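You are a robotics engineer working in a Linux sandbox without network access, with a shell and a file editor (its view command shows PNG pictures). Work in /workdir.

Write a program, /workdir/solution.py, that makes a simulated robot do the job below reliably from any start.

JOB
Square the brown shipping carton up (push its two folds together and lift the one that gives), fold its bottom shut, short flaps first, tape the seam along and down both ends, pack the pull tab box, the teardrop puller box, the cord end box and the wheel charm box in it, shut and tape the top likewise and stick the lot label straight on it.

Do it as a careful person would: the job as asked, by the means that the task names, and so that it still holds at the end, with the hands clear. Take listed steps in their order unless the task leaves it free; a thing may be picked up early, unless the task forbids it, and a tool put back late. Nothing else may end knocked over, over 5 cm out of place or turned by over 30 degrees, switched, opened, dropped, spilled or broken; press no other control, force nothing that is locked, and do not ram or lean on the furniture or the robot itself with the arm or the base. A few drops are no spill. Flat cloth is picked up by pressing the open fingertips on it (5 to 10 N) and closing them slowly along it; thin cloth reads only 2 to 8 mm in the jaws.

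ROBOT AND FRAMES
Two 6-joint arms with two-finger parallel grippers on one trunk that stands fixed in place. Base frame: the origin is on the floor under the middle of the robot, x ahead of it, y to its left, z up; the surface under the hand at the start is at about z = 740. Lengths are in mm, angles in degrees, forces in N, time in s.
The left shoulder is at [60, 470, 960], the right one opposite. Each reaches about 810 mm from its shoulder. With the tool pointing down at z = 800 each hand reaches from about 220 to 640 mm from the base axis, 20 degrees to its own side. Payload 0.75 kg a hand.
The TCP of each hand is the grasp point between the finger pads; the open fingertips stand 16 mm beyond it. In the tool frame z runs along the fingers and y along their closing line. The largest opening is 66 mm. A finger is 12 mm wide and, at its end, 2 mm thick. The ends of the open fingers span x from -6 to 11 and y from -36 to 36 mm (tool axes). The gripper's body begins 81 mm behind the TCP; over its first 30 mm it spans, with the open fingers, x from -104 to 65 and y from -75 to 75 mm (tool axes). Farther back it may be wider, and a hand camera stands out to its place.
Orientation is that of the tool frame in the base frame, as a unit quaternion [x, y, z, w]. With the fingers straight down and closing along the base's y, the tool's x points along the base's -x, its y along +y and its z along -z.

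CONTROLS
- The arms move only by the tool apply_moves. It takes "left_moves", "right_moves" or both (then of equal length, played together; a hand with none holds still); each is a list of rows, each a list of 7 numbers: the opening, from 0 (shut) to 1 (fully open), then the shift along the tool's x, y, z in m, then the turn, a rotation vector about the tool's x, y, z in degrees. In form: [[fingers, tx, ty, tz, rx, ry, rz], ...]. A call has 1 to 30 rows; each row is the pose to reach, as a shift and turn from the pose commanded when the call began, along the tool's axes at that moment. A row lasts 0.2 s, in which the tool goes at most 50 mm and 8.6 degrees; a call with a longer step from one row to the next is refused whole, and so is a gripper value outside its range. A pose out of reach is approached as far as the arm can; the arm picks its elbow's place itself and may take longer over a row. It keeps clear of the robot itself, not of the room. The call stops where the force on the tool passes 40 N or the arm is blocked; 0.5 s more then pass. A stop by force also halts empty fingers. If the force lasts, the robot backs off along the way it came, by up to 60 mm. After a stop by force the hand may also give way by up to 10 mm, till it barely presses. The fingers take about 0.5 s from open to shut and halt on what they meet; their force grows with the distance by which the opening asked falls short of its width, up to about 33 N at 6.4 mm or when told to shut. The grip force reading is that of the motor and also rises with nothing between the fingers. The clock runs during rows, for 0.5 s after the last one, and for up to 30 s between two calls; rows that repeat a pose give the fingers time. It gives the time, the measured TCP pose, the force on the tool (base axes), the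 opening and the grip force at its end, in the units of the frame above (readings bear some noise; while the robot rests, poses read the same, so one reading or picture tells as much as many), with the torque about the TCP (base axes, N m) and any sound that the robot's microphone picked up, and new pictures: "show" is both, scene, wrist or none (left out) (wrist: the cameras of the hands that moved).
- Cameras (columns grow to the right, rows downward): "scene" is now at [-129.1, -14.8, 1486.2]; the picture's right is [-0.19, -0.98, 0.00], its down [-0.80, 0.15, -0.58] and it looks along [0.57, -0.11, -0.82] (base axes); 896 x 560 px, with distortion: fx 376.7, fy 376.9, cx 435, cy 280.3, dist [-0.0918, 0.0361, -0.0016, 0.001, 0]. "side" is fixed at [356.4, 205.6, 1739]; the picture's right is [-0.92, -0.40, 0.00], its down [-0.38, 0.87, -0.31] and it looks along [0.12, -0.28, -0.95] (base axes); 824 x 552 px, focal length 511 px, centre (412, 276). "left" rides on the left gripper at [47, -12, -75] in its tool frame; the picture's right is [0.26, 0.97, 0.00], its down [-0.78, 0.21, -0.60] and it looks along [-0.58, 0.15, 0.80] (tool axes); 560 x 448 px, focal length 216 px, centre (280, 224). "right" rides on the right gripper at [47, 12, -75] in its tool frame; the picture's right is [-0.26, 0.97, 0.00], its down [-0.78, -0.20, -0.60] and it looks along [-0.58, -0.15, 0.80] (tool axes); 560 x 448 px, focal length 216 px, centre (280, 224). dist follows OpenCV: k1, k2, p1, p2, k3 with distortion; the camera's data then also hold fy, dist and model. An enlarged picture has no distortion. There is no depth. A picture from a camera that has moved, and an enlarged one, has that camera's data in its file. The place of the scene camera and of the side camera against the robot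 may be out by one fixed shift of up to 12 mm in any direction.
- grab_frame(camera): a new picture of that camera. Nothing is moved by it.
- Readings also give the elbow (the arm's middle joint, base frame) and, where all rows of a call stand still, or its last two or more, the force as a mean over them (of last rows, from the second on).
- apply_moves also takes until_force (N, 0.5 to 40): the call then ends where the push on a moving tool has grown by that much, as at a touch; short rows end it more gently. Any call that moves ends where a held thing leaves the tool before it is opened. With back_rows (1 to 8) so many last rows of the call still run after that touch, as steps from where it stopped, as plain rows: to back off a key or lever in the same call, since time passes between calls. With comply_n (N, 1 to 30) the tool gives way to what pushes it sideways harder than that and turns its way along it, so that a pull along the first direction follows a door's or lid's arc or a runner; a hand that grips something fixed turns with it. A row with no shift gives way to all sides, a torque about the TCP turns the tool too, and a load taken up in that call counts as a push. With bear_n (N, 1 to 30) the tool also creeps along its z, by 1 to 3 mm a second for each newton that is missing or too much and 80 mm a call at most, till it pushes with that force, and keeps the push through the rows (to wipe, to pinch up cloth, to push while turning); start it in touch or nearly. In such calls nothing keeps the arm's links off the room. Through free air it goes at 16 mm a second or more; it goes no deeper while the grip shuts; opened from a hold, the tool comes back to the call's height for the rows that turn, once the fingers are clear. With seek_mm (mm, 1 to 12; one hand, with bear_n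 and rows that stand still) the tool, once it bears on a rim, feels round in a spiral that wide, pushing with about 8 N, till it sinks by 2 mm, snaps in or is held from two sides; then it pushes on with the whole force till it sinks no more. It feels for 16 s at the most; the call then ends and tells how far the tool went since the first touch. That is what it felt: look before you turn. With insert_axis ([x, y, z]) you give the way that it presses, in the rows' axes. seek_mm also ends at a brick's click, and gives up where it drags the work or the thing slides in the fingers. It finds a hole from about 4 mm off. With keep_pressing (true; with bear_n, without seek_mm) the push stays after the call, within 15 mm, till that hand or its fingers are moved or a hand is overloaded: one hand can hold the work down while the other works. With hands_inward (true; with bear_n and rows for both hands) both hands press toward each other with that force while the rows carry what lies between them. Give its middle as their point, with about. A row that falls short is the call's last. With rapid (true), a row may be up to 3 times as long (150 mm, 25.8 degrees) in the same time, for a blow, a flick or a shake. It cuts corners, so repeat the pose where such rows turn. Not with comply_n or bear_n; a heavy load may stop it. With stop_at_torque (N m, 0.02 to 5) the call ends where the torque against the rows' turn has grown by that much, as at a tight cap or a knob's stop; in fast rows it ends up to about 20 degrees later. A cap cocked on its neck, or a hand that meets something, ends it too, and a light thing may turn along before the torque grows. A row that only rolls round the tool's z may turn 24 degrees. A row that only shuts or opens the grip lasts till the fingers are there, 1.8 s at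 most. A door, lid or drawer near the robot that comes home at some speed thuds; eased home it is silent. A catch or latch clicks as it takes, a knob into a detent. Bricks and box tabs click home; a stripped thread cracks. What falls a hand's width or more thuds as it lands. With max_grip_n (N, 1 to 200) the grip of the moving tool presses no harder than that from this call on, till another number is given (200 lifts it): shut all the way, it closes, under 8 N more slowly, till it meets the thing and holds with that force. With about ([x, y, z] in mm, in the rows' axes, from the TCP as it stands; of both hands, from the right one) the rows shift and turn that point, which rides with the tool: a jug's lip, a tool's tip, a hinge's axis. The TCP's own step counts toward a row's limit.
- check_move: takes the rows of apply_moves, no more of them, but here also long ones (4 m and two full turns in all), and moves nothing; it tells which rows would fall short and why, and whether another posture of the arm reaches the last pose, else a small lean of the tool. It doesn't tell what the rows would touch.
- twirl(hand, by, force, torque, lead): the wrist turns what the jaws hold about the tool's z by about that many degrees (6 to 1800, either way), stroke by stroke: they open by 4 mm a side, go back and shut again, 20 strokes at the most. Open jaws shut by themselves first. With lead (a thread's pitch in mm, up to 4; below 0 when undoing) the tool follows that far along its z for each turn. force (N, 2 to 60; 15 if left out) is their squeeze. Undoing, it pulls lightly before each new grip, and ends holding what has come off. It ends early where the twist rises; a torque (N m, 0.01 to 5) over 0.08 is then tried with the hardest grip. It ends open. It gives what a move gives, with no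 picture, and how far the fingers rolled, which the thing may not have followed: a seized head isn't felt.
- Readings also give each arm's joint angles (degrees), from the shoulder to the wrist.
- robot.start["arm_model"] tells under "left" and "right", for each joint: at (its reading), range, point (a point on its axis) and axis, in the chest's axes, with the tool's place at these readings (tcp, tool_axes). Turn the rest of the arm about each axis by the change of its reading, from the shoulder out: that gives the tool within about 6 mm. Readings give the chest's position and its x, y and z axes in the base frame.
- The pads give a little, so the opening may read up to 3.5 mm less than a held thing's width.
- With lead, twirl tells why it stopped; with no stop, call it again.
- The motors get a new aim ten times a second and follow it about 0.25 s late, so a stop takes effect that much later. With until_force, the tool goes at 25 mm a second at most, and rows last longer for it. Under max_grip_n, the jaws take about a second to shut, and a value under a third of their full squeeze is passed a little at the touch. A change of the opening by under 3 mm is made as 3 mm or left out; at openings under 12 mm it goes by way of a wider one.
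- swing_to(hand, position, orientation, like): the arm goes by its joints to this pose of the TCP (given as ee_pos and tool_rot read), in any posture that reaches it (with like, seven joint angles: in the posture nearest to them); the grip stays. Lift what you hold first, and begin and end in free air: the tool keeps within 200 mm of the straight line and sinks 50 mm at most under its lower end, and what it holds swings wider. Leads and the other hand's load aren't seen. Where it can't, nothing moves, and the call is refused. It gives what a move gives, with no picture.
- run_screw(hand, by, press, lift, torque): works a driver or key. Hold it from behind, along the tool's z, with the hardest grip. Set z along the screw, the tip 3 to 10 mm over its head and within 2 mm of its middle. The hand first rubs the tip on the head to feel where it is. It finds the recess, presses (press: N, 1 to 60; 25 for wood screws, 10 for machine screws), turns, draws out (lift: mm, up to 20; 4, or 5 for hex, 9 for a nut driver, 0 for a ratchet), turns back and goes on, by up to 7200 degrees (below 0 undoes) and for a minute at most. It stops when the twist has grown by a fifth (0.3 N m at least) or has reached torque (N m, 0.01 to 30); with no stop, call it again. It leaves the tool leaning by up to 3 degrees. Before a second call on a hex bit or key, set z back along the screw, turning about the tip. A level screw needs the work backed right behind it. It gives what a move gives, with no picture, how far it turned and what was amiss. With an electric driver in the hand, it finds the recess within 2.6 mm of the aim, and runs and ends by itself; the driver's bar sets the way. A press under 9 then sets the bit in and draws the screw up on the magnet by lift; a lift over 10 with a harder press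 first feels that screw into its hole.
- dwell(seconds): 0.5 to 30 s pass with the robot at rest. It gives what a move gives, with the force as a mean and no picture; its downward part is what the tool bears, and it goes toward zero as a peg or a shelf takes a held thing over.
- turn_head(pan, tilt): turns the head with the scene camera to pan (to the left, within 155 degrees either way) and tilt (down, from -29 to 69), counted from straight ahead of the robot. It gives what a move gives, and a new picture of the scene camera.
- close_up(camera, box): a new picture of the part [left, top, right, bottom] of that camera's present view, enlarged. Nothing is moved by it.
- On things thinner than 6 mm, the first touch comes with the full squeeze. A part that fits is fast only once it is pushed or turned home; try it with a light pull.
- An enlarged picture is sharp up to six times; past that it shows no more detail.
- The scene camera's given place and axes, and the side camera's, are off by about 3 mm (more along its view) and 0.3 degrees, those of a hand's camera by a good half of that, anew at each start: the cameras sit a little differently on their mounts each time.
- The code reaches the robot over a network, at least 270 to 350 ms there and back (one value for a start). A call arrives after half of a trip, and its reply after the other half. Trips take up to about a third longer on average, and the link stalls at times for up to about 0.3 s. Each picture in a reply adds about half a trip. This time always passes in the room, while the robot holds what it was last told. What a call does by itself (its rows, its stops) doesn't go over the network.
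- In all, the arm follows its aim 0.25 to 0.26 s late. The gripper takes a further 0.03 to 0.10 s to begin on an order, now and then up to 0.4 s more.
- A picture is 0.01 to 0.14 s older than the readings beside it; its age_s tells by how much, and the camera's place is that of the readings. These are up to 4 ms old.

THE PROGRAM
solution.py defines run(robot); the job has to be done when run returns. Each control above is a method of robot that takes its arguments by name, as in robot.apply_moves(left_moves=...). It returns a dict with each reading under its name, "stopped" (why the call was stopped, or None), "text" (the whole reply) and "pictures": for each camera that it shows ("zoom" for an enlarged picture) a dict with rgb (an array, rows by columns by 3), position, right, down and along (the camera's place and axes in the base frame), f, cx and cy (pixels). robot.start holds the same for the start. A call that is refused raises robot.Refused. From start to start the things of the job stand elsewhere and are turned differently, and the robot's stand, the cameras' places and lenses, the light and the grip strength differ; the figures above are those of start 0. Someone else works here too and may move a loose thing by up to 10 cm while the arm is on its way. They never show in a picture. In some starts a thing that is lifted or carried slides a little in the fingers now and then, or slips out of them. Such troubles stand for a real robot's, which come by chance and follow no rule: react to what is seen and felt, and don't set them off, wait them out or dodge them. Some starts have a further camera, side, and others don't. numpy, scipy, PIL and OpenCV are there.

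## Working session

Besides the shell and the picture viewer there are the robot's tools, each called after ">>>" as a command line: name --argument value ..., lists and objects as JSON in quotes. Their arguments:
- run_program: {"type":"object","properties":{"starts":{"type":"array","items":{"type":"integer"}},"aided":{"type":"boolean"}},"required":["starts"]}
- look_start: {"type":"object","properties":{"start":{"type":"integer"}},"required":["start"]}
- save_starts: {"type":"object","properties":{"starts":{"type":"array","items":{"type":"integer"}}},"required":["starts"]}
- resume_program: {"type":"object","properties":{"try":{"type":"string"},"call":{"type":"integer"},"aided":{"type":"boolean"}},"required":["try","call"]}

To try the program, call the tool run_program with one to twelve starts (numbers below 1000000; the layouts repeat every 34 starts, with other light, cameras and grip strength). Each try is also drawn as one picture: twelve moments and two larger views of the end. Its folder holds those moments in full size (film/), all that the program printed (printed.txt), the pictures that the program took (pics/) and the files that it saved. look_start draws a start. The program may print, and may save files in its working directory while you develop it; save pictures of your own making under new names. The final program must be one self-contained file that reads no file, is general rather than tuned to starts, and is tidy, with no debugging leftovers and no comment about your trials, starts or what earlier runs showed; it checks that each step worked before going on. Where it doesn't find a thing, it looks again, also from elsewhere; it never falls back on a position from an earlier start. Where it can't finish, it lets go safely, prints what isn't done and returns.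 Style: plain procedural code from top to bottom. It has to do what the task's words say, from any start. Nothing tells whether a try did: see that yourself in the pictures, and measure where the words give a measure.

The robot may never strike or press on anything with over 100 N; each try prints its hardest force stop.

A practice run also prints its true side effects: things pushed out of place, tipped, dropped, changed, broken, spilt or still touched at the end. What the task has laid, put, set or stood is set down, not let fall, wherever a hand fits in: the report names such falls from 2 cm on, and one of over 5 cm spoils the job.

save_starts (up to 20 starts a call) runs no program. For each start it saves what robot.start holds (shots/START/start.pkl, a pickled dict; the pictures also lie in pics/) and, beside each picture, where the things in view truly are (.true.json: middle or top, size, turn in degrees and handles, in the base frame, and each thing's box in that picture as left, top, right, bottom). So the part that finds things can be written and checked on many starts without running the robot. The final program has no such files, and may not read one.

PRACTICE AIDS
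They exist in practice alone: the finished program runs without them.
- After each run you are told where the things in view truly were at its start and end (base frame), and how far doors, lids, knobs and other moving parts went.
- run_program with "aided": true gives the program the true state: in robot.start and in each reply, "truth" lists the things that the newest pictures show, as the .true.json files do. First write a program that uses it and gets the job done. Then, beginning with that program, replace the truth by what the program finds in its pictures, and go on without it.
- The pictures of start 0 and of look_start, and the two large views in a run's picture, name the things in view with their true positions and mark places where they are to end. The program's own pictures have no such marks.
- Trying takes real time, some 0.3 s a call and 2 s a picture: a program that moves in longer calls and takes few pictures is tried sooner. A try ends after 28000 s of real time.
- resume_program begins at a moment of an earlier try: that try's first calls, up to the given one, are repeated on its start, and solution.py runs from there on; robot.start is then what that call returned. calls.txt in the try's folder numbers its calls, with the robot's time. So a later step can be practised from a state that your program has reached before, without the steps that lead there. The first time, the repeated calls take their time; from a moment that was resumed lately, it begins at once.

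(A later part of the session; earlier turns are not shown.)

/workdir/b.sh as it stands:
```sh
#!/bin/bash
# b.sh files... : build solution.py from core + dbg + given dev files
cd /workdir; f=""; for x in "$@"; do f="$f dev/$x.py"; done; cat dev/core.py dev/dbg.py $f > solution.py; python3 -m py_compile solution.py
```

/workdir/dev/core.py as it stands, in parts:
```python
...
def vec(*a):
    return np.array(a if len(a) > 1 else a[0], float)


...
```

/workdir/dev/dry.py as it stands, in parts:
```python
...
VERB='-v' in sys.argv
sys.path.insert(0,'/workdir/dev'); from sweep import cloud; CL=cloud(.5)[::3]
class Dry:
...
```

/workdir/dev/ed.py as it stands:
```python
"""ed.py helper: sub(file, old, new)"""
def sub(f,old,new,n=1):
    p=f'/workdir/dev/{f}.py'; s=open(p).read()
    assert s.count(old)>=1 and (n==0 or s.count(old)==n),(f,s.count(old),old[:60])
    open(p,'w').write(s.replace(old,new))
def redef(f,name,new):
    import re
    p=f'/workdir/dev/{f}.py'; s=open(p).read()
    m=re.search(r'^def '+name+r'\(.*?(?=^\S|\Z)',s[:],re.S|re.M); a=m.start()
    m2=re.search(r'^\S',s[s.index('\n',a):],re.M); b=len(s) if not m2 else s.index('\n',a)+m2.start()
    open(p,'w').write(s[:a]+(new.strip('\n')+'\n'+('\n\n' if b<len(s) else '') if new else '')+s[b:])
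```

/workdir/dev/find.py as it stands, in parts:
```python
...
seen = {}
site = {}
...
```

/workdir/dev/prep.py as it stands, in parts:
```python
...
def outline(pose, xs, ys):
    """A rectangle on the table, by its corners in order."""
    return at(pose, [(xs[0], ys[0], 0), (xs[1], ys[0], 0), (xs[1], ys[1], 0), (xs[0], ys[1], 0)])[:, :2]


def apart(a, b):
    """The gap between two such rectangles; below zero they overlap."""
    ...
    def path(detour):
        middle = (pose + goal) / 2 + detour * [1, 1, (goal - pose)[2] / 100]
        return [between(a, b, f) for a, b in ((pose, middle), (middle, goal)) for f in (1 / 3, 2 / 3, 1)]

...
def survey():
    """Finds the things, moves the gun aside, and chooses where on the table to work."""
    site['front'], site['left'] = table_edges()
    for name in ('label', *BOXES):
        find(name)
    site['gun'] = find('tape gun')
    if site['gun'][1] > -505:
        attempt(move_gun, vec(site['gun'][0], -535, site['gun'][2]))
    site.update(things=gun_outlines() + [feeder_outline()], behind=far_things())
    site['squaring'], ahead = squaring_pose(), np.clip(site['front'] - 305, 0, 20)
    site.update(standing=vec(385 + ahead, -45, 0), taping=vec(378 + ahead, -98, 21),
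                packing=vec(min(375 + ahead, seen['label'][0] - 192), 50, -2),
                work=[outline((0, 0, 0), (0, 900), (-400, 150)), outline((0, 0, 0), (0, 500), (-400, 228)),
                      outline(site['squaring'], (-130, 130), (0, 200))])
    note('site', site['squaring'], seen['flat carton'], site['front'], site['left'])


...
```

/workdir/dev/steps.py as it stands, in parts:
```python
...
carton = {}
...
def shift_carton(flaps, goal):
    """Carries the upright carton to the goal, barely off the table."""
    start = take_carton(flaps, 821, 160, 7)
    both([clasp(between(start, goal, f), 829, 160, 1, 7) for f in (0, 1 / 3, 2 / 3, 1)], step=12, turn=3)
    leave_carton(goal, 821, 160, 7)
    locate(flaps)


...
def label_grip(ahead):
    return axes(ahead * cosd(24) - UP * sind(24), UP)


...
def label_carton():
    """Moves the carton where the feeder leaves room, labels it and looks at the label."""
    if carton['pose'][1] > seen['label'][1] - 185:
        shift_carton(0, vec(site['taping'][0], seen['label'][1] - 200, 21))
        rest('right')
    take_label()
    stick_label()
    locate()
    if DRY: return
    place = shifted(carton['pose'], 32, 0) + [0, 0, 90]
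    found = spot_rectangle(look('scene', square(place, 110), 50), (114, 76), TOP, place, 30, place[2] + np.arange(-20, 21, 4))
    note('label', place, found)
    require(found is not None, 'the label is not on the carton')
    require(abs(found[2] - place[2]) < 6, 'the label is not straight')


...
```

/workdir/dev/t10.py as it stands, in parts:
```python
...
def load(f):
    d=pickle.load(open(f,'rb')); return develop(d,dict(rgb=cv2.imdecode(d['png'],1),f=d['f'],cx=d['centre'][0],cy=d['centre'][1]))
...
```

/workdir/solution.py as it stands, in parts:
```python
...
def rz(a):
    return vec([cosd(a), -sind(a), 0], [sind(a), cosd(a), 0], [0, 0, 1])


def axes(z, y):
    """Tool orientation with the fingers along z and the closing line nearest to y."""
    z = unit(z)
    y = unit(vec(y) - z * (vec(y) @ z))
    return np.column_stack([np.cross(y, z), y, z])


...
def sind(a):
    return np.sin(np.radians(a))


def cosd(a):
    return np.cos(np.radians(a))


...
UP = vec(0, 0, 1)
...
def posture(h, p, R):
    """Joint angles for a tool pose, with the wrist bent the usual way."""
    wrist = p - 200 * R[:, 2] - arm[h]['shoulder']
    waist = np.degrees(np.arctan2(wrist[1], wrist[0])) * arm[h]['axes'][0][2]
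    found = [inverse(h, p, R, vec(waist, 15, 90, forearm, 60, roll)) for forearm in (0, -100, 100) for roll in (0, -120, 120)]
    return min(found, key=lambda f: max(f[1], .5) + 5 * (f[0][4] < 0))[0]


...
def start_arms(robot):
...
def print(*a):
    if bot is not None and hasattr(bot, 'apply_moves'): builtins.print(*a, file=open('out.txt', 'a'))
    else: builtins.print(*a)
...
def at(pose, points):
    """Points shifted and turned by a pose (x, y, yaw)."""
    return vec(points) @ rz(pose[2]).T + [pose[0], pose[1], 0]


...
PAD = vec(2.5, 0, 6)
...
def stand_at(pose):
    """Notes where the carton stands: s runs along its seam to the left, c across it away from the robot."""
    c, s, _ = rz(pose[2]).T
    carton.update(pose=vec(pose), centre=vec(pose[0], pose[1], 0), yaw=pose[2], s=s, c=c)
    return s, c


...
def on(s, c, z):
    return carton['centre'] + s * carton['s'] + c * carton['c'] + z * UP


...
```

```bash
cd /workdir && sed -n 1961p solution.py; python3 - <<'P'
import pickle,numpy as np
G={'__name__':'x'}; exec(open('solution.py').read(),G); globals().update({k:v for k,v in G.items() if k not in ('print','__name__')})
class R: start=pickle.load(open('shots/29/start.pkl','rb'))
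start_arms(R)
L=pickle.load(open('dev/layouts.pkl','rb'))
print(sorted((int(L[n]['label'][1]),int(L[n]['label'][0]),int(L[n]['label'][2]),int(L[n]['tape gun'][1])) for n in L))
for sg in (1,-1):
  g=lambda a:axes(a*cosd(24)-UP*sind(24),sg*UP)
  for lx,ly,yw in ((554,15,0),(704,215,0),(704,15,0),(554,215,0),(600,100,10),(600,100,-10)):
    R_=g(rz(yw)[:,0]); print(sg,lx,ly,[posture('left',at((lx,ly,yw),[-51-b,0,815+u])-R_@PAD,R_).round() for b,u in((76,70),(0,0))])
  for pose in ((378,-85,21),(378,-179,0),(398,-179,0),(378,-179,-8),(378,-120,0)):
    s,c=stand_at(pose); R_=g(-s); print('  ',pose,[posture('left',on(x,32,836+z)-R_@PAD,R_).round() for x,z in((40,95),(46,12))])
P
```

```text
    go('right', [to(*pinch(rot(turn * f) @ lying, between(middle, halfway, f) + (10 + 40 * sind(162 * f)) * UP)) for f in (.25, .5, .75, 1)]
[(15, 554, 0, -635), (21, 596, 8, -597), (37, 601, 0, -618), (46, 592, 6, -631), (58, 605, -18, -639), (65, 604, 0, -592), (65, 604, 0, -566), (69, 598, 0, -615), (70, 604, 3, -633), (75, 638, 9, -511), (75, 640, -17, -530), (80, 603, -6, -566), (87, 645, -5, -497), (96, 575, 13, -498), (98, 592, 16, -451), (98, 647, -1, -507), (102, 622, -4, -544), (115, 554, 0, -587), (115, 654, 0, -552), (115, 654, 0, -537), (115, 654, 0, -536), (115, 654, 0, -534), (119, 654, 12, -490), (157, 598, 11, -484), (158, 704, 1, -538), (164, 599, 5, -538), (165, 654, 0, -490), (165, 654, 0, -487), (166, 587, 0, -503), (171, 645, -11, -543), (174, 594, -3, -451), (175, 600, -8, -490), (215, 604, 0, -395), (215, 654, 0, -487)]
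1 554 15 [array([ 69.,  42.,  83., -81.,  60.,  28.]), array([ 61.,  56.,  70., -85.,  53.,  29.])]
1 704 215 [array([  38.,   32.,  104., -112.,   38.,   45.]), array([  32.,   49.,   85., -117.,   34.,   46.])]
1 704 15 [array([ 54.,  57.,  54., -76.,  50.,   8.]), array([ 48.,  70.,  17., -65.,  48., -10.])]
1 554 215 [array([  55.,   19.,  129., -107.,   52.,   56.]), array([  45.,   36.,  117., -121.,   49.,   65.])]
1 600 100 [array([ 62.,  41.,  85., -80.,  62.,  30.]), array([ 54.,  55.,  74., -85.,  55.,  31.])]
1 600 100 [array([  54.,   28.,  111., -110.,   43.,   47.]), array([  47.,   46.,   94., -118.,   39.,   51.])]
   (378, -85, 21) [array([ 52.,  27., 102., 129.,  21., 132.]), array([ 51.,  37., 104., 146.,  30., 113.])]
   (378, -179, 0) [array([  50.,   48.,   61., -104.,  -37.,   -1.]), array([ 50.,  55.,  64.,  90.,  36., 162.])]
   (398, -179, 0) [array([  49.,   51.,   55., -108.,  -39.,    3.]), array([ 48.,  58.,  58.,  85.,  37., 167.])]
   (378, -179, -8) [array([  48.,   55.,   49.,   70.,   48., -175.]), array([ 48.,  61.,  52.,  79.,  45., 170.])]
   (378, -120, 0) [array([ 46.,  39.,  78.,  85.,  39., 165.]), array([ 46.,  48.,  81.,  98.,  40., 148.])]
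-1 554 15 [array([  68.,   42.,   84.,  -81.,   59., -151.]), array([  61.,   55.,   72.,  -86.,   53., -150.])]
-1 704 215 [array([  38.,   31.,  105., -113.,   37., -134.]), array([  32.,   49.,   86., -119.,   33., -133.])]
-1 704 15 [array([  54.,   56.,   56.,  -77.,   49., -171.]), array([  48.,   70.,   20.,  -66.,   47., -175.])]
-1 554 215 [array([  55.,   19.,  130., -108.,   51., -123.]), array([  45.,   36.,  117., -122.,   49., -115.])]
-1 600 100 [array([  61.,   41.,   86.,  -80.,   62., -150.]), array([  53.,   54.,   75.,  -86.,   55., -148.])]
-1 600 100 [array([  54.,   28.,  111., -111.,   42., -132.]), array([  47.,   45.,   95., -119.,   39., -128.])]
   (378, -85, 21) [array([ 51.,  27., 101., 127.,  21., -47.]), array([ 51.,  37., 103., 145.,  30., -66.])]
   (378, -179, 0) [array([50., 49., 60., 75., 37., -0.]), array([ 50.,  56.,  63.,  88.,  36., -17.])]
   (398, -179, 0) [array([49., 52., 54., 71., 40.,  4.]), array([ 48.,  59.,  57.,  84.,  38., -12.])]
   (378, -179, -8) [array([48., 56., 46., 69., 49.,  5.]), array([48., 63., 50., 78., 46., -9.])]
   (378, -120, 0) [array([ 46.,  40.,  77.,  84.,  40., -14.]), array([ 45.,  48.,  79.,  97.,  40., -31.])]
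```

```bash
cd /workdir && python3 - <<'P'
import sys; sys.path.insert(0,'/workdir/dev')
from ed import *
sub('steps',"return axes(ahead * cosd(24) - UP * sind(24), UP)","return axes(ahead * cosd(24) - UP * sind(24), -UP)")
sub('steps',"""    if carton['pose'][1] > seen['label'][1] - 185:
        shift_carton(0, vec(site['taping'][0], seen['label'][1] - 200, 21))
""","""    if apart(outline(carton['pose'], (-78, 78), (-114, 114)), outline(seen['label'], (-200, -50), (-72, 0))) < 0:
        shift_carton(0, vec(site['taping'][0], min(seen['label'][1] - 198, -110), 6))
""")
P
./b.sh vision find steps prep m2; (OMP_NUM_THREADS=1 python3 dev/dry.py $(seq 0 16) > /tmp/d1.txt 2>&1 &  OMP_NUM_THREADS=1 python3 dev/dry.py $(seq 17 33) > /tmp/d2.txt 2>&1; wait); cat /tmp/d1.txt /tmp/d2.txt | grep -v "stand_carton_up.*jump [23]" | cut -c1-150 | awk '/^==/{h=$0;next}{k=$3; if(!(h k in s)){s[h k]=1; print substr(h,11),$0}}'
```

```text
1 SLIDE wheel charm box [551. 195. 112.] [541. 235. 112.]
1 L attempt:1496 stand_carton_up:1961 r [462. -45. 988.] [ 39.  33.  57.  24.  70. -56.] pitch 8 jump 53
5 SLIDE cord end box [457.  86. 179.] [407.  86. 179.]
5 L square_carton:1889 hold_lip:1837 l [ 336. -110.  746.] [ 77.  63.  59. -60.  48.  23.] plate 183
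9 SLIDE cord end box [518. 163. 101.] [478. 153. 101.]
10 L park_box:1780 slide_box:1769 l [529.   7. 864.] [45. 53. 36. -2. 66.  4.] elbow 36
10 SLIDE cord end box [549.  47. -13.] [529.   7. -13.]
10 L take_box:1712 hover:868 l [529.   7. 864.] [45. 53. 36. -2. 66.  4.] elbow 36
10 L take_box:1712 hover:869 l [484.  17. 820.] [ 54.  45.  71. -35.  41.  63.] elbow 36
14 L take_box:1712 hover:869 l [524. 151. 830.] [ 42.  49.  55. -21.  76.  94.] elbow 36
15 L park_box:1792 take_box:1723 l [601.  66. 856.] [ 33.  55.  37.  13.  60. -75.] elbow 37
15 L park_box:1793 put_box:1731 l [434. 275. 850.] [ 18.  16. 107.  25.  51. -87.] elbow 37
15 L tape_up:1308 tape_seam:1270 r [ 449. -241.  855.] [  30.   -2.  141. -169.   52.   -6.] j3 margin 3
15 L tape_up:1308 tape_seam:1283 l [428. -32. 913.] [ 38.  53.  39.  50.  82. -88.] elbow 38
15 L tape_up:1308 tape_seam:1301 l [ 467.  130. 1009.] [ 22.  35.  55.  49.  95. -98.] elbow 36
15 L take_box:1712 hover:869 l [601. 267. 830.] [ 13.  53.  47.  21.  79. -93.] elbow 36
18 L square_carton:1889 hold_lip:1837 l [ 328. -162.  746.] [ 75.  63.  58. -60.  30.   6.] plate 178
18 L square_carton:1889 hold_lip:1838 l [ 341. -170.  744.] [ 74.  66.  52. -55.  31.   1.] j1 margin 4
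18 L square_carton:1889 hold_lip:1840 l [ 341. -170.  744.] [ 74.  65.  52. -55.  31.   0.] j1 margin 4
18 L square_carton:1889 hold_lip:1844 l [ 341. -170.  744.] [ 73.  66.  53. -51.  32.   1.] j1 margin 4
18 L hold_deeper:1863 leave_lip:1856 l [ 342. -155.  739.] [ 74.  61.  60. -62.  28.   8.] j1 margin 4
18 L square_carton:1916 hold_deeper:1864 l [ 357. -163.  733.] [ 72.  67.  52. -57.  29.   1.] j1 margin 3
18 L square_carton:1916 hold_deeper:1865 l [ 357. -163.  733.] [ 73.  67.  53. -56.  29.   1.] j1 margin 3
18 L square_carton:1916 hold_deeper:1866 l [ 357. -163.  744.] [ 73.  63.  54. -55.  30.  -0.] j1 margin 3
20 SLIDE cord end box [507.   2. 108.] [477.   2. 108.]
28 SLIDE cord end box [ 528.   76. -180.] [ 508.  146. -180.]
29 SLIDE cord end box [ 557.  146. -133.] [ 507.  146. -133.]
32 SLIDE cord end box [487.  15. 165.] [447.  15. 165.]
32 L square_carton:1889 hold_lip:1837 l [ 329. -151.  746.] [ 76.  62.  60. -62.  33.  11.] plate 181
32 L square_carton:1889 hold_lip:1844 l [ 342. -158.  744.] [ 74.  65.  55. -54.  35.   7.] j1 margin 5
32 L hold_deeper:1863 leave_lip:1856 l [ 342. -143.  738.] [ 74.  60.  61. -64.  32.  13.] j1 margin 5
32 L square_carton:1916 hold_deeper:1864 l [ 358. -150.  732.] [ 73.  66.  55. -60.  32.   8.] j1 margin 4
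32 L square_carton:1916 hold_deeper:1865 l [ 358. -150.  732.] [ 73.  66.  56. -60.  32.   8.] j1 margin 4
32 L square_carton:1916 hold_deeper:1866 l [ 358. -150.  744.] [ 73.  62.  57. -59.  33.   6.] j1 margin 4
```

```bash
cd /workdir && python3 - <<'P'
import sys; sys.path.insert(0,'/workdir/dev')
from ed import *
sub('prep',"vec(378 + ahead, -98, 21)","vec(378 + ahead, -98 + ahead / 2, 21)")
P
./b.sh vision find steps prep m2
```

```text
(no output)
```

>>> run_program --starts '[35,39,43,44,49,52,54,40]'

```text
start 35: the program ran to its end; ended at 536 s after 285 calls; force stops 0; side effects: none; picture: runs/080_start35/film.png
truly, at the start (base frame, mm): brown shipping carton middle [424.0, -117.0, 742.0], turned -65.0 degrees; pull tab box middle [371.0, 111.0, 757.0], turned 29.0 degrees; brown shipping carton inside top [388.0, -134.0, 818.0], turned -65.0 degrees; teardrop puller box middle [426.0, 251.0, 757.0], turned 34.0 degrees; cord end box middle [487.0, 95.0, 757.0], turned 179.0 degrees; wheel charm box middle [551.0, 195.0, 757.0], turned 112.0 degrees; lot label middle [654.0, 119.0, 815.0], turned -78.0 degrees; brown shipping carton left bottom flap middle [337.0, -119.0, 748.0], turned to 0.0 degrees (shut 90.0, open 0.0); brown shipping carton front bottom flap middle [348.0, -152.0, 742.0], turned to 0.0 degrees (shut 90.0, open 0.0); brown shipping carton left wall middle [409.0, -85.0, 748.0], turned to 2.0 degrees (shut 90.0, open 0.0); brown shipping carton back bottom flap middle [413.0, -288.0, 751.0], turned to 0.0 degrees (shut 90.0, open 0.0); brown shipping carton left top flap middle [482.0, -51.0, 748.0], turned to 0.0 degrees (shut 90.0, open 0.0); brown shipping carton front top flap middle [500.0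, -81.0, 742.0], turned to 0.0 degrees (shut 90.0, open 0.0); brown shipping carton back wall middle [488.0, -252.0, 751.0], turned to 178.0 degrees (shut 90.0, open 0.0); brown shipping carton back top flap middle [564.0, -216.0, 751.0], turned to 0.0 degrees (shut 90.0, open 0.0); label feeder middle [679.0, 125.0, 777.0], turned -78.0 degrees
truly, at the end (base frame, mm): brown shipping carton middle [-48.0, 808.0, 121.0], turned 98.0 degrees; pull tab box middle [393.0, 290.0, 757.0], turned -90.0 degrees; brown shipping carton inside top [28.0, 819.0, 82.0], turned 98.0 degrees; teardrop puller box middle [316.0, 294.0, 757.0], turned 91.0 degrees; cord end box middle [388.0, 408.0, 757.0], turned 90.0 degrees; wheel charm box middle [310.0, 408.0, 757.0], turned 90.0 degrees; lot label middle [654.0, 119.0, 815.0], turned -78.0 degrees; red tape gun middle [489.0, -506.0, 769.0], turned 20.0 degrees
truly, parts that move: brown shipping carton left bottom flap turns from 90 (shut) to 0 (open) degrees: 0 at the start, -2.3 to 0 on the way, -1.2 at the end; brown shipping carton front bottom flap turns from 90 (shut) to 0 (open) degrees: 0 at the start, -3 to 0.9 on the way, -3 at the end; brown shipping carton left wall turns from 90 (shut) to 0 (open) degrees: 2 at the start, 2 to 111.8 on the way, 82.4 at the end; brown shipping carton back bottom flap turns from 90 (shut) to 0 (open) degrees: 0 at the start, 0 to 0 on the way, 0 at the end; brown shipping carton left top flap turns from 90 (shut) to 0 (open) degrees: 0 at the start, 0 to 1.3 on the way, 1.3 at the end; brown shipping carton front top flap turns from 90 (shut) to 0 (open) degrees: 0 at the start, 0 to 0.7 on the way, 0.6 at the end; brown shipping carton back wall turns from 90 (shut) to 0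 (open) degrees: 178 at the start, 45 to 178 on the way, 97.6 at the end; brown shipping carton back top flap turns from 90 (shut) to 0 (open) degrees: 0 at the start, -0.2 to 0 on the way, -0.2 at the end
TROUBLE the carton does not look as it should ['attempt:1496', 'stand_carton_up:1948', 'see_carton:895', 'require:347']

start 39: the program ran to its end; ended at 529 s after 274 calls; force stops 0; side effects: none; picture: runs/080_start39/film.png
truly, at the start (base frame, mm): brown shipping carton middle [339.0, -191.0, 742.0], turned -52.0 degrees; pull tab box middle [335.0, 49.0, 757.0], turned -3.0 degrees; brown shipping carton inside top [307.0, -215.0, 818.0], turned -52.0 degrees; teardrop puller box middle [306.0, 149.0, 757.0], turned -74.0 degrees; cord end box middle [457.0, 86.0, 757.0], turned 179.0 degrees; wheel charm box middle [434.0, 183.0, 757.0], turned -87.0 degrees; lot label middle [554.0, 115.0, 815.0], turned -90.0 degrees; brown shipping carton left wall middle [317.0, -163.0, 748.0], turned to 2.0 degrees (shut 90.0, open 0.0); brown shipping carton left top flap middle [381.0, -114.0, 748.0], turned to 0.0 degrees (shut 90.0, open 0.0); brown shipping carton front top flap middle [405.0, -140.0, 742.0], turned to 0.0 degrees (shut 90.0, open 0.0); brown shipping carton left bottom flap middle [254.0, -212.0, 748.0], turned to 0.0 degrees (shut 90.0, open 0.0); brown shipping carton front bottom flap middle [272.0, -242.0, 742.0], turned to 0.0 degrees (shut 90.0, open 0.0); label feeder middle [580.0, 115.0, 777.0], turned -90.0 degrees; brown shipping carton back wall middle [430.0, -309.0, 751.0], turned to 178.0 degrees (shut 90.0, open 0.0); brown shipping carton back top flap middle [497.0, -258.0, 751.0], turned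 to 0.0 degrees (shut 90.0, open 0.0); brown shipping carton back bottom flap middle [364.0, -361.0, 751.0], turned to 0.0 degrees (shut 90.0, open 0.0)
truly, at the end (base frame, mm): brown shipping carton middle [324.0, -236.0, 742.0], turned -82.0 degrees; pull tab box middle [372.0, 298.0, 757.0], turned -89.0 degrees; brown shipping carton inside top [285.0, -242.0, 818.0], turned -82.0 degrees; teardrop puller box middle [292.0, 289.0, 757.0], turned 91.0 degrees; cord end box middle [448.0, 308.0, 757.0], turned 90.0 degrees; wheel charm box middle [526.0, 287.0, 757.0], turned -90.0 degrees; lot label middle [554.0, 115.0, 815.0], turned -90.0 degrees; brown shipping carton back bottom flap middle [246.0, -279.0, 892.0], turned to -0.1 degrees (shut 90.0, open 0.0); brown shipping carton right bottom flap middle [264.0, -374.0, 817.0], turned to -0.0 degrees (shut 90.0, open 0.0); brown shipping carton back wall middle [329.0, -267.0, 892.0], turned to 101.9 degrees (shut 90.0, open 0.0); brown shipping carton right wall middle [343.0, -362.0, 817.0], turned to 78.1 degrees (shut 90.0, open 0.0); brown shipping carton back top flap middle [412.0, -255.0, 893.0], turned to -0.4 degrees (shut 90.0, open 0.0); brown shipping carton right top flap middle [422.0, -351.0, 816.0], turned to -1.0 degrees (shut 90.0, open 0.0); red tape gun middle [401.0, -581.0, 769.0], turned 22.0 degrees
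truly, parts that move: brown shipping carton left wall turns from 90 (shut) to 0 (open) degrees: 2 at the start, 2 to 135 on the way, 94.6 at the end; brown shipping carton left top flap turns from 90 (shut) to 0 (open) degrees: 0 at the start, 0 to 3.6 on the way, 1 at the end; brown shipping carton front top flap turns from 90 (shut) to 0 (open) degrees: 0 at the start, 0 to 0.9 on the way, 0.9 at the end; brown shipping carton left bottom flap turns from 90 (shut) to 0 (open) degrees: 0 at the start, -1.5 to 0.1 on the way, -1.3 at the end; brown shipping carton front bottom flap turns from 90 (shut) to 0 (open) degrees: 0 at the start, -0.2 to 0.9 on the way, 0.9 at the end; brown shipping carton back wall turns from 90 (shut) to 0 (open) degrees: 178 at the start, 45 to 178 on the way, 101.9 at the end; brown shipping carton back top flap turns from 90 (shut) to 0 (open) degrees: 0 at the start, -1 to 0.1 on the way, -0.4 at the end; brown shipping carton back bottom flap turns from 90 (shut) to 0 (open) degrees: 0 at the start, -7.4 to 4.7 on the way, -0.1 at the end
TROUBLE the carton does not look as it should ['attempt:1496', 'stand_carton_up:1948', 'see_carton:895', 'require:347']

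start 43: the program ran to its end; ended at 429 s after 215 calls; force stops 0; side effects: lot carton right is still touched; lot carton right bottom is still touched; picture: runs/080_start43/film.png
truly, at the start (base frame, mm): brown shipping carton middle [414.0, -77.0, 742.0], turned -72.0 degrees; pull tab box middle [322.0, 144.0, 757.0], turned -37.0 degrees; brown shipping carton inside top [376.0, -90.0, 818.0], turned -72.0 degrees; teardrop puller box middle [300.0, 264.0, 757.0], turned -175.0 degrees; cord end box middle [518.0, 163.0, 757.0], turned 101.0 degrees; wheel charm box middle [463.0, 288.0, 757.0], turned 156.0 degrees; lot label middle [604.0, 215.0, 815.0], turned -90.0 degrees; brown shipping carton left bottom flap middle [327.0, -69.0, 748.0], turned to 0.0 degrees (shut 90.0, open 0.0); brown shipping carton left wall middle [403.0, -44.0, 748.0], turned to 2.0 degrees (shut 90.0, open 0.0); brown shipping carton front bottom flap middle [334.0, -104.0, 742.0], turned to 0.0 degrees (shut 90.0, open 0.0); brown shipping carton left top flap middle [479.0, -19.0, 748.0], turned to 0.0 degrees (shut 90.0, open 0.0); brown shipping carton front top flap middle [493.0, -51.0, 742.0], turned to 0.0 degrees (shut 90.0, open 0.0); brown shipping carton back bottom flap middle [381.0, -246.0, 751.0], turned to 0.0 degrees (shut 90.0, open 0.0); brown shipping carton back wall middle [461.0, -220.0, 751.0], turned to 178.0 degrees (shut 90.0, open 0.0); brown shipping carton back top flap middle [540.0, -193.0, 751.0], turned to 0.0 degrees (shut 90.0, open 0.0); label feeder middle [630.0, 215.0, 777.0], turned -90.0 degrees
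truly, at the end (base frame, mm): brown shipping carton middle [307.0, -145.0, 861.0], turned -66.0 degrees; pull tab box middle [287.0, 364.0, 757.0], turned 90.0 degrees; brown shipping carton inside top [377.0, -113.0, 901.0], turned -66.0 degrees; teardrop puller box middle [300.0, 264.0, 757.0], turned -175.0 degrees; cord end box middle [362.0, 367.0, 757.0], turned 90.0 degrees; wheel charm box middle [463.0, 288.0, 757.0], turned 156.0 degrees; lot label middle [604.0, 215.0, 815.0], turned -90.0 degrees; brown shipping carton right bottom flap middle [416.0, -199.0, 870.0], turned to 150.8 degrees (shut 90.0, open 0.0); brown shipping carton right wall middle [424.0, -216.0, 861.0], turned to 89.1 degrees (shut 90.0, open 0.0); brown shipping carton left bottom flap middle [332.0, -12.0, 941.0], turned to -0.4 degrees (shut 90.0, open 0.0); brown shipping carton right top flap middle [424.0, -216.0, 782.0], turned to 0.0 degrees (shut 90.0, open 0.0); brown shipping carton left wall middle [332.0, -12.0, 861.0], turned to 89.1 degrees (shut 90.0, open 0.0); brown shipping carton back wall middle [448.0, -84.0, 861.0], turned to 90.9 degrees (shut 90.0, open 0.0); brown shipping carton back bottom flap middle [449.0, -83.0, 945.0], turned to -1.5 degrees (shut 90.0, open 0.0); brown shipping carton front bottom flap middle [307.0, -145.0, 945.0], turned to -1.5 degrees (shut 90.0, open 0.0); brown shipping carton back top flap middle [448.0, -84.0, 778.0], turned to 0.8 degrees (shut 90.0, open 0.0)
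truly, parts that move: brown shipping carton left bottom flap turns from 90 (shut) to 0 (open) degrees: 0 at the start, -0.4 to 0 on the way, -0.4 at the end; brown shipping carton left wall turns from 90 (shut) to 0 (open) degrees: 2 at the start, 2 to 134.5 on the way, 89.1 at the end; brown shipping carton front bottom flap turns from 90 (shut) to 0 (open) degrees: 0 at the start, -2.8 to 0.1 on the way, -1.5 at the end; brown shipping carton left top flap turns from 90 (shut) to 0 (open) degrees: 0 at the start, 0 to 0 on the way, 0 at the end; brown shipping carton front top flap turns from 90 (shut) to 0 (open) degrees: 0 at the start, 0 to 1.3 on the way, 1 at the end; brown shipping carton back bottom flap turns from 90 (shut) to 0 (open) degrees: 0 at the start, -9.9 to 3.7 on the way, -1.5 at the end; brown shipping carton back wall turns from 90 (shut) to 0 (open) degrees: 178 at the start, 45 to 178 on the way, 90.9 at the end; brown shipping carton back top flap turns from 90 (shut) to 0 (open) degrees: 0 at the start, 0 to 0.8 on the way, 0.8 at the end
TROUBLE send() takes 1 positional argument but 2 were given ['fold_short_flaps:1075', 'go:299', 'move:295', 'send:532']

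start 44: the program ran to its end; ended at 820 s after 388 calls; force stops 0; side effects: lot carton front bottom is still touched; tape gun is still touched; picture: runs/080_start44/film.png
truly, at the start (base frame, mm): brown shipping carton middle [524.0, -180.0, 742.0], turned -85.0 degrees; pull tab box middle [407.0, 35.0, 757.0], turned -114.0 degrees; brown shipping carton inside top [484.0, -183.0, 818.0], turned -85.0 degrees; teardrop puller box middle [388.0, 191.0, 757.0], turned 48.0 degrees; cord end box middle [549.0, 47.0, 757.0], turned -13.0 degrees; wheel charm box middle [547.0, 144.0, 757.0], turned 179.0 degrees; lot label middle [654.0, 115.0, 815.0], turned -90.0 degrees; brown shipping carton left bottom flap middle [441.0, -152.0, 748.0], turned to 0.0 degrees (shut 90.0, open 0.0); brown shipping carton front bottom flap middle [440.0, -187.0, 742.0], turned to 0.0 degrees (shut 90.0, open 0.0); brown shipping carton left wall middle [521.0, -145.0, 748.0], turned to 2.0 degrees (shut 90.0, open 0.0); brown shipping carton back bottom flap middle [453.0, -337.0, 751.0], turned to 0.0 degrees (shut 90.0, open 0.0); brown shipping carton back wall middle [537.0, -329.0, 751.0], turned to 178.0 degrees (shut 90.0, open 0.0); brown shipping carton left top flap middle [601.0, -138.0, 748.0], turned to 0.0 degrees (shut 90.0, open 0.0); brown shipping carton front top flap middle [607.0, -173.0, 742.0], turned to 0.0 degrees (shut 90.0, open 0.0); brown shipping carton back top flap middle [620.0, -322.0, 751.0], turned to 0.0 degrees (shut 90.0, open 0.0); label feeder middle [680.0, 115.0, 777.0], turned -90.0 degrees
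truly, at the end (base frame, mm): brown shipping carton middle [325.0, -117.0, 861.0], turned -71.0 degrees; pull tab box middle [466.0, 291.0, 757.0], turned -90.0 degrees; brown shipping carton inside top [398.0, -93.0, 901.0], turned -71.0 degrees; teardrop puller box middle [315.0, 287.0, 757.0], turned 89.0 degrees; cord end box middle [537.0, 290.0, 757.0], turned -90.0 degrees; wheel charm box middle [394.0, 287.0, 757.0], turned 90.0 degrees; lot label middle [654.0, 115.0, 815.0], turned -90.0 degrees; brown shipping carton left bottom flap middle [374.0, -24.0, 903.0], turned to 90.0 degrees (shut 90.0, open 0.0); brown shipping carton front bottom flap middle [361.0, -105.0, 907.0], turned to 90.3 degrees (shut 90.0, open 0.0); red tape gun middle [465.0, -256.0, 1031.0], turned -157.0 degrees; brown shipping carton left wall middle [363.0, 12.0, 861.0], turned to 88.9 degrees (shut 90.0, open 0.0); brown shipping carton back bottom flap middle [453.0, -77.0, 940.0], turned to 31.1 degrees (shut 90.0, open 0.0); brown shipping carton back wall middle [471.0, -71.0, 861.0], turned to 91.1 degrees (shut 90.0, open 0.0); brown shipping carton right bottom flap middle [422.0, -164.0, 903.0], turned to 90.0 degrees (shut 90.0, open 0.0); brown shipping carton left top flap middle [363.0, 12.0, 781.0], turned to 0.0 degrees (shut 90.0, open 0.0); brown shipping carton front top flap middle [325.0, -117.0, 778.0], turned to 0.6 degrees (shut 90.0, open 0.0)
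truly, parts that move: brown shipping carton left bottom flap turns from 90 (shut) to 0 (open) degrees: 0 at the start, 0 to 90.4 on the way, 90 at the end; brown shipping carton front bottom flap turns from 90 (shut) to 0 (open) degrees: 0 at the start, -0.4 to 90.3 on the way, 90.3 at the end; brown shipping carton left wall turns from 90 (shut) to 0 (open) degrees: 2 at the start, 2 to 135 on the way, 88.9 at the end; brown shipping carton back bottom flap turns from 90 (shut) to 0 (open) degrees: 0 at the start, -8.3 to 70 on the way, 31.1 at the end; brown shipping carton back wall turns from 90 (shut) to 0 (open) degrees: 178 at the start, 45 to 178 on the way, 91.1 at the end; brown shipping carton left top flap turns from 90 (shut) to 0 (open) degrees: 0 at the start, 0 to 0 on the way, 0 at the end; brown shipping carton front top flap turns from 90 (shut) to 0 (open) degrees: 0 at the start, -0.7 to 1.3 on the way, 0.6 at the end; brown shipping carton back top flap turns from 90 (shut) to 0 (open) degrees: 0 at the start, -0.1 to 4.6 on the way, 1 at the end
TROUBLE the tape did not stick on an end wall ['attempt:1496', 'tape_up:1308', 'tape_seam:1274', 'tape_wall:1254']

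start 49: the program ran to its end; ended at 417 s after 214 calls; force stops 0; side effects: none; picture: runs/080_start49/film.png
truly, at the start (base frame, mm): pull tab box middle [480.0, 93.0, 757.0], turned 41.0 degrees; brown shipping carton inside top [469.0, -139.0, 818.0], turned -89.0 degrees; teardrop puller box middle [401.0, 250.0, 757.0], turned 9.0 degrees; cord end box middle [600.0, 81.0, 757.0], turned 79.0 degrees; wheel charm box middle [598.0, 253.0, 757.0], turned -102.0 degrees; lot label middle [704.0, 158.0, 815.0], turned -89.0 degrees; brown shipping carton left bottom flap middle [429.0, -105.0, 748.0], turned to 0.0 degrees (shut 90.0, open 0.0); brown shipping carton front bottom flap middle [425.0, -140.0, 742.0], turned to 0.0 degrees (shut 90.0, open 0.0); brown shipping carton left wall middle [508.0, -103.0, 748.0], turned to 2.0 degrees (shut 90.0, open 0.0); brown shipping carton back bottom flap middle [428.0, -290.0, 751.0], turned to 0.0 degrees (shut 90.0, open 0.0); brown shipping carton left top flap middle [588.0, -102.0, 748.0], turned to 0.0 degrees (shut 90.0, open 0.0); brown shipping carton back wall middle [512.0, -288.0, 751.0], turned to 178.0 degrees (shut 90.0, open 0.0)
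truly, at the end (base frame, mm): pull tab box middle [364.0, 398.0, 757.0], turned -90.0 degrees; brown shipping carton inside top [366.0, -20.0, 78.0], turned -117.0 degrees; teardrop puller box middle [367.0, 291.0, 757.0], turned 90.0 degrees; cord end box middle [447.0, 296.0, 757.0], turned 90.0 degrees; wheel charm box middle [598.0, 253.0, 757.0], turned -102.0 degrees; lot label middle [704.0, 158.0, 815.0], turned -89.0 degrees; red tape gun middle [551.0, -537.0, 769.0], turned 4.0 degrees
truly, parts that move: brown shipping carton left bottom flap turns from 90 (shut) to 0 (open) degrees: 0 at the start, -0.2 to 0.1 on the way, -0.2 at the end; brown shipping carton front bottom flap turns from 90 (shut) to 0 (open) degrees: 0 at the start, -1.8 to 0.3 on the way, -1.8 at the end; brown shipping carton left wall turns from 90 (shut) to 0 (open) degrees: 2 at the start, 2 to 135 on the way, 85 at the end; brown shipping carton back bottom flap turns from 90 (shut) to 0 (open) degrees: 0 at the start, -6 to 0.6 on the way, 0.6 at the end; brown shipping carton left top flap turns from 90 (shut) to 0 (open) degrees: 0 at the start, 0 to 0 on the way, 0 at the end; brown shipping carton back wall turns from 90 (shut) to 0 (open) degrees: 178 at the start, 45 to 178 on the way, 95 at the end; brown shipping carton right bottom flap turns from 90 (shut) to 0 (open) degrees: -0 at the start, -0 to -0 on the way, 0 at the end; brown shipping carton back top flap turns from 90 (shut) to 0 (open) degrees: 0 at the start, 0 to 0 on the way, 0 at the end
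TROUBLE the carton does not look as it should ['attempt:1496', 'square_carton:1875', 'see_carton:895', 'require:347']

start 52: the program ran to its end; ended at 691 s after 336 calls; force stops 0; side effects: lot carton front bottom is still touched; tape gun is still touched; picture: runs/080_start52/film.png
truly, at the start (base frame, mm): brown shipping carton middle [427.0, -208.0, 742.0], turned -84.0 degrees; pull tab box middle [321.0, -7.0, 757.0], turned -153.0 degrees; brown shipping carton inside top [388.0, -212.0, 818.0], turned -84.0 degrees; teardrop puller box middle [328.0, 124.0, 757.0], turned -145.0 degrees; cord end box middle [439.0, 42.0, 757.0], turned -83.0 degrees; wheel charm box middle [476.0, 146.0, 757.0], turned 169.0 degrees; lot label middle [596.0, 21.0, 815.0], turned -82.0 degrees; brown shipping carton left bottom flap middle [344.0, -181.0, 748.0], turned to 0.0 degrees (shut 90.0, open 0.0); brown shipping carton left wall middle [423.0, -173.0, 748.0], turned to 2.0 degrees (shut 90.0, open 0.0); brown shipping carton front bottom flap middle [344.0, -217.0, 742.0], turned to 0.0 degrees (shut 90.0, open 0.0); brown shipping carton left top flap middle [503.0, -164.0, 748.0], turned to 0.0 degrees (shut 90.0, open 0.0); brown shipping carton front top flap middle [510.0, -199.0, 742.0], turned to 0.0 degrees (shut 90.0, open 0.0); brown shipping carton back bottom flap middle [359.0, -366.0, 751.0], turned to 0.0 degrees (shut 90.0, open 0.0); brown shipping carton back wall middle [443.0, -357.0, 751.0], turned to 178.0 degrees (shut 90.0, open 0.0); brown shipping carton back top flap middle [526.0, -348.0, 751.0], turned to 0.0 degrees (shut 90.0, open 0.0); label feeder middle [622.0, 25.0, 777.0], turned -82.0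 degrees
truly, at the end (base frame, mm): brown shipping carton middle [318.0, -115.0, 861.0], turned -70.0 degrees; pull tab box middle [515.0, 290.0, 757.0], turned -90.0 degrees; brown shipping carton inside top [390.0, -90.0, 901.0], turned -70.0 degrees; teardrop puller box middle [370.0, 289.0, 757.0], turned 90.0 degrees; cord end box middle [442.0, 286.0, 757.0], turned -91.0 degrees; wheel charm box middle [292.0, 296.0, 757.0], turned -90.0 degrees; lot label middle [596.0, 21.0, 815.0], turned -82.0 degrees; brown shipping carton left bottom flap middle [365.0, -22.0, 903.0], turned to 90.0 degrees (shut 90.0, open 0.0); red tape gun middle [451.0, -261.0, 1045.0], turned 146.0 degrees; brown shipping carton front bottom flap middle [354.0, -102.0, 907.0], turned to 90.3 degrees (shut 90.0, open 0.0); brown shipping carton left wall middle [354.0, 14.0, 861.0], turned to 88.3 degrees (shut 90.0, open 0.0); brown shipping carton back bottom flap middle [446.0, -74.0, 940.0], turned to 30.4 degrees (shut 90.0, open 0.0); brown shipping carton back wall middle [464.0, -68.0, 861.0], turned to 91.7 degrees (shut 90.0, open 0.0); brown shipping carton right bottom flap middle [416.0, -161.0, 903.0], turned to 90.0 degrees (shut 90.0, open 0.0); brown shipping carton left top flap middle [354.0, 14.0, 781.0], turned to 0.0 degrees (shut 90.0, open 0.0); brown shipping carton front top flap middle [318.0, -115.0, 778.0], turned to 0.3 degrees (shut 90.0, open 0.0)
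truly, parts that move: brown shipping carton left bottom flap turns from 90 (shut) to 0 (open) degrees: 0 at the start, 0 to 91.5 on the way, 90 at the end; brown shipping carton left wall turns from 90 (shut) to 0 (open) degrees: 2 at the start, 2 to 135 on the way, 88.3 at the end; brown shipping carton front bottom flap turns from 90 (shut) to 0 (open) degrees: 0 at the start, -1.1 to 90.3 on the way, 90.3 at the end; brown shipping carton left top flap turns from 90 (shut) to 0 (open) degrees: 0 at the start, 0 to 0 on the way, 0 at the end; brown shipping carton front top flap turns from 90 (shut) to 0 (open) degrees: 0 at the start, 0 to 1.3 on the way, 0.3 at the end; brown shipping carton back bottom flap turns from 90 (shut) to 0 (open) degrees: 0 at the start, -8.4 to 69.5 on the way, 30.4 at the end; brown shipping carton back wall turns from 90 (shut) to 0 (open) degrees: 178 at the start, 45 to 178 on the way, 91.7 at the end; brown shipping carton back top flap turns from 90 (shut) to 0 (open) degrees: 0 at the start, 0 to 7.2 on the way, 1.4 at the end
TROUBLE the tape did not stick on an end wall ['attempt:1496', 'tape_up:1308', 'tape_seam:1274', 'tape_wall:1254']

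start 54: the program ran to its end; ended at 449 s after 245 calls; force stops 1, the hardest at 42 N; side effects: none; picture: runs/080_start54/film.png
truly, at the start (base frame, mm): brown shipping carton middle [449.0, -268.0, 742.0], turned -70.0 degrees; pull tab box middle [326.0, -18.0, 757.0], turned 177.0 degrees; brown shipping carton inside top [412.0, -281.0, 818.0], turned -70.0 degrees; teardrop puller box middle [314.0, 89.0, 757.0], turned -65.0 degrees; cord end box middle [507.0, 2.0, 757.0], turned 108.0 degrees; wheel charm box middle [453.0, 133.0, 757.0], turned -36.0 degrees; lot label middle [598.0, 69.0, 815.0], turned -90.0 degrees; brown shipping carton back wall middle [501.0, -408.0, 751.0], turned to 178.0 degrees (shut 90.0, open 0.0); brown shipping carton back bottom flap middle [423.0, -437.0, 751.0], turned to 0.0 degrees (shut 90.0, open 0.0); brown shipping carton back top flap middle [580.0, -379.0, 751.0], turned to 0.0 degrees (shut 90.0, open 0.0); brown shipping carton left wall middle [437.0, -235.0, 748.0], turned to 2.0 degrees (shut 90.0, open 0.0); brown shipping carton front bottom flap middle [371.0, -297.0, 742.0], turned to 0.0 degrees (shut 90.0, open 0.0); brown shipping carton left bottom flap middle [362.0, -263.0, 748.0], turned to 0.0 degrees (shut 90.0, open 0.0); brown shipping carton front top flap middle [528.0, -238.0, 742.0], turned to 0.0 degrees (shut 90.0, open 0.0); brown shipping carton left top flap middle [512.0, -207.0, 748.0], turned to 0.0 degrees (shut 90.0, open 0.0); red tape gun middle [446.0, -610.0, 769.0], turned 12.0 degrees
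truly, at the end (base frame, mm): brown shipping carton middle [384.0, -108.0, 742.0], turned -98.0 degrees; pull tab box middle [443.0, 287.0, 757.0], turned 90.0 degrees; brown shipping carton inside top [345.0, -102.0, 818.0], turned -98.0 degrees; teardrop puller box middle [366.0, 286.0, 757.0], turned -91.0 degrees; cord end box middle [526.0, 289.0, 757.0], turned 90.0 degrees; wheel charm box middle [288.0, 291.0, 757.0], turned 90.0 degrees; lot label middle [598.0, 69.0, 815.0], turned -90.0 degrees; brown shipping carton right bottom flap middle [290.0, -206.0, 819.0], turned to 0.0 degrees (shut 90.0, open 0.0); brown shipping carton right wall middle [369.0, -217.0, 819.0], turned to 91.2 degrees (shut 90.0, open 0.0); red tape gun middle [446.0, -610.0, 769.0], turned 12.0 degrees; brown shipping carton right top flap middle [448.0, -228.0, 819.0], turned to 0.0 degrees (shut 90.0, open 0.0); brown shipping carton back bottom flap middle [302.0, -93.0, 895.0], turned to 0.4 degrees (shut 90.0, open 0.0); brown shipping carton back wall middle [385.0, -104.0, 895.0], turned to 88.8 degrees (shut 90.0, open 0.0)
truly, parts that move: brown shipping carton back wall turns from 90 (shut) to 0 (open) degrees: 178 at the start, 45 to 178 on the way, 88.8 at the end; brown shipping carton back bottom flap turns from 90 (shut) to 0 (open) degrees: 0 at the start, 0 to 0.4 on the way, 0.4 at the end; brown shipping carton back top flap turns from 90 (shut) to 0 (open) degrees: 0 at the start, 0 to 0.2 on the way, 0.2 at the end; brown shipping carton left wall turns from 90 (shut) to 0 (open) degrees: 2 at the start, 2 to 112.2 on the way, 91.2 at the end; brown shipping carton front bottom flap turns from 90 (shut) to 0 (open) degrees: 0 at the start, -0.9 to 0.4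 on the way, -0.9 at the end; brown shipping carton left bottom flap turns from 90 (shut) to 0 (open) degrees: 0 at the start, 0 to 0.1 on the way, 0 at the end; brown shipping carton front top flap turns from 90 (shut) to 0 (open) degrees: 0 at the start, 0 to 0.1 on the way, 0.1 at the end; brown shipping carton left top flap turns from 90 (shut) to 0 (open) degrees: 0 at the start, 0 to 1.3 on the way, 1.3 at the end
TROUBLE the carton does not look as it should ['attempt:1496', 'square_carton:1875', 'see_carton:895', 'require:347']

start 40: the program ran to its end; ended at 472 s after 245 calls; force stops 0; side effects: none; picture: runs/080_start40/film.png
truly, at the start (base frame, mm): brown shipping carton middle [370.0, -240.0, 742.0], turned -90.0 degrees; pull tab box middle [265.0, -31.0, 757.0], turned 176.0 degrees; brown shipping carton inside top [330.0, -240.0, 818.0], turned -90.0 degrees; teardrop puller box middle [265.0, 91.0, 757.0], turned -38.0 degrees; cord end box middle [458.0, -63.0, 757.0], turned 121.0 degrees; wheel charm box middle [423.0, 71.0, 757.0], turned -21.0 degrees; lot label middle [554.0, 15.0, 815.0], turned -90.0 degrees; label feeder middle [580.0, 15.0, 777.0], turned -90.0 degrees; brown shipping carton left bottom flap middle [290.0, -205.0, 748.0], turned to 0.0 degrees (shut 90.0, open 0.0); brown shipping carton left wall middle [370.0, -205.0, 748.0], turned to 2.0 degrees (shut 90.0, open 0.0); brown shipping carton front bottom flap middle [286.0, -240.0, 742.0], turned to 0.0 degrees (shut 90.0, open 0.0); brown shipping carton left top flap middle [450.0, -205.0, 748.0], turned to 0.0 degrees (shut 90.0, open 0.0); brown shipping carton front top flap middle [454.0, -240.0, 742.0], turned to 0.0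 degrees (shut 90.0, open 0.0); brown shipping carton back bottom flap middle [286.0, -390.0, 751.0], turned to 0.0 degrees (shut 90.0, open 0.0); brown shipping carton back wall middle [370.0, -390.0, 751.0], turned to 178.0 degrees (shut 90.0, open 0.0); brown shipping carton back top flap middle [454.0, -390.0, 751.0], turned to 0.0 degrees (shut 90.0, open 0.0)
truly, at the end (base frame, mm): brown shipping carton middle [442.0, -183.0, 742.0], turned -146.0 degrees; pull tab box middle [432.0, 285.0, 757.0], turned -90.0 degrees; brown shipping carton inside top [420.0, -150.0, 818.0], turned -146.0 degrees; teardrop puller box middle [287.0, 290.0, 757.0], turned 90.0 degrees; cord end box middle [504.0, 285.0, 757.0], turned 90.0 degrees; wheel charm box middle [360.0, 289.0, 757.0], turned -90.0 degrees; lot label middle [554.0, 15.0, 815.0], turned -90.0 degrees; brown shipping carton right top flap middle [373.0, -325.0, 814.0], turned to 0.8 degrees (shut 90.0, open 0.0); brown shipping carton back top flap middle [447.0, -280.0, 887.0], turned to 0.1 degrees (shut 90.0, open 0.0); brown shipping carton right wall middle [328.0, -259.0, 814.0], turned to 70.7 degrees (shut 90.0, open 0.0); brown shipping carton back wall middle [401.0, -210.0, 887.0], turned to 109.3 degrees (shut 90.0, open 0.0); brown shipping carton right bottom flap middle [284.0, -192.0, 814.0], turned to -0.0 degrees (shut 90.0, open 0.0); brown shipping carton back bottom flap middle [354.0, -141.0, 887.0], turned to -0.1 degrees (shut 90.0, open 0.0); red tape gun middle [400.0, -641.0, 769.0], turned 10.0 degrees
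truly, parts that move: brown shipping carton left bottom flap turns from 90 (shut) to 0 (open) degrees: 0 at the start, -0.6 to 0.1 on the way, -0.6 at the end; brown shipping carton left wall turns from 90 (shut) to 0 (open) degrees: 2 at the start, 2 to 135 on the way, 70.7 at the end; brown shipping carton front bottom flap turns from 90 (shut) to 0 (open) degrees: 0 at the start, -0.7 to 0.9 on the way, 0.2 at the end; brown shipping carton left top flap turns from 90 (shut) to 0 (open) degrees: 0 at the start, 0 to 0.1 on the way, 0.1 at the end; brown shipping carton front top flap turns from 90 (shut) to 0 (open) degrees: 0 at the start, 0 to 0.9 on the way, 0.9 at the end; brown shipping carton back bottom flap turns from 90 (shut) to 0 (open) degrees: 0 at the start, -1.1 to 0 on the way, -0.1 at the end; brown shipping carton back wall turns from 90 (shut) to 0 (open) degrees: 178 at the start, 45 to 178 on the way, 109.3 at the end; brown shipping carton back top flap turns from 90 (shut) to 0 (open) degrees: 0 at the start, 0 to 0.1 on the way, 0.1 at the end
TROUBLE the carton does not look as it should ['attempt:1496', 'stand_carton_up:1948', 'see_carton:895', 'require:347']
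```

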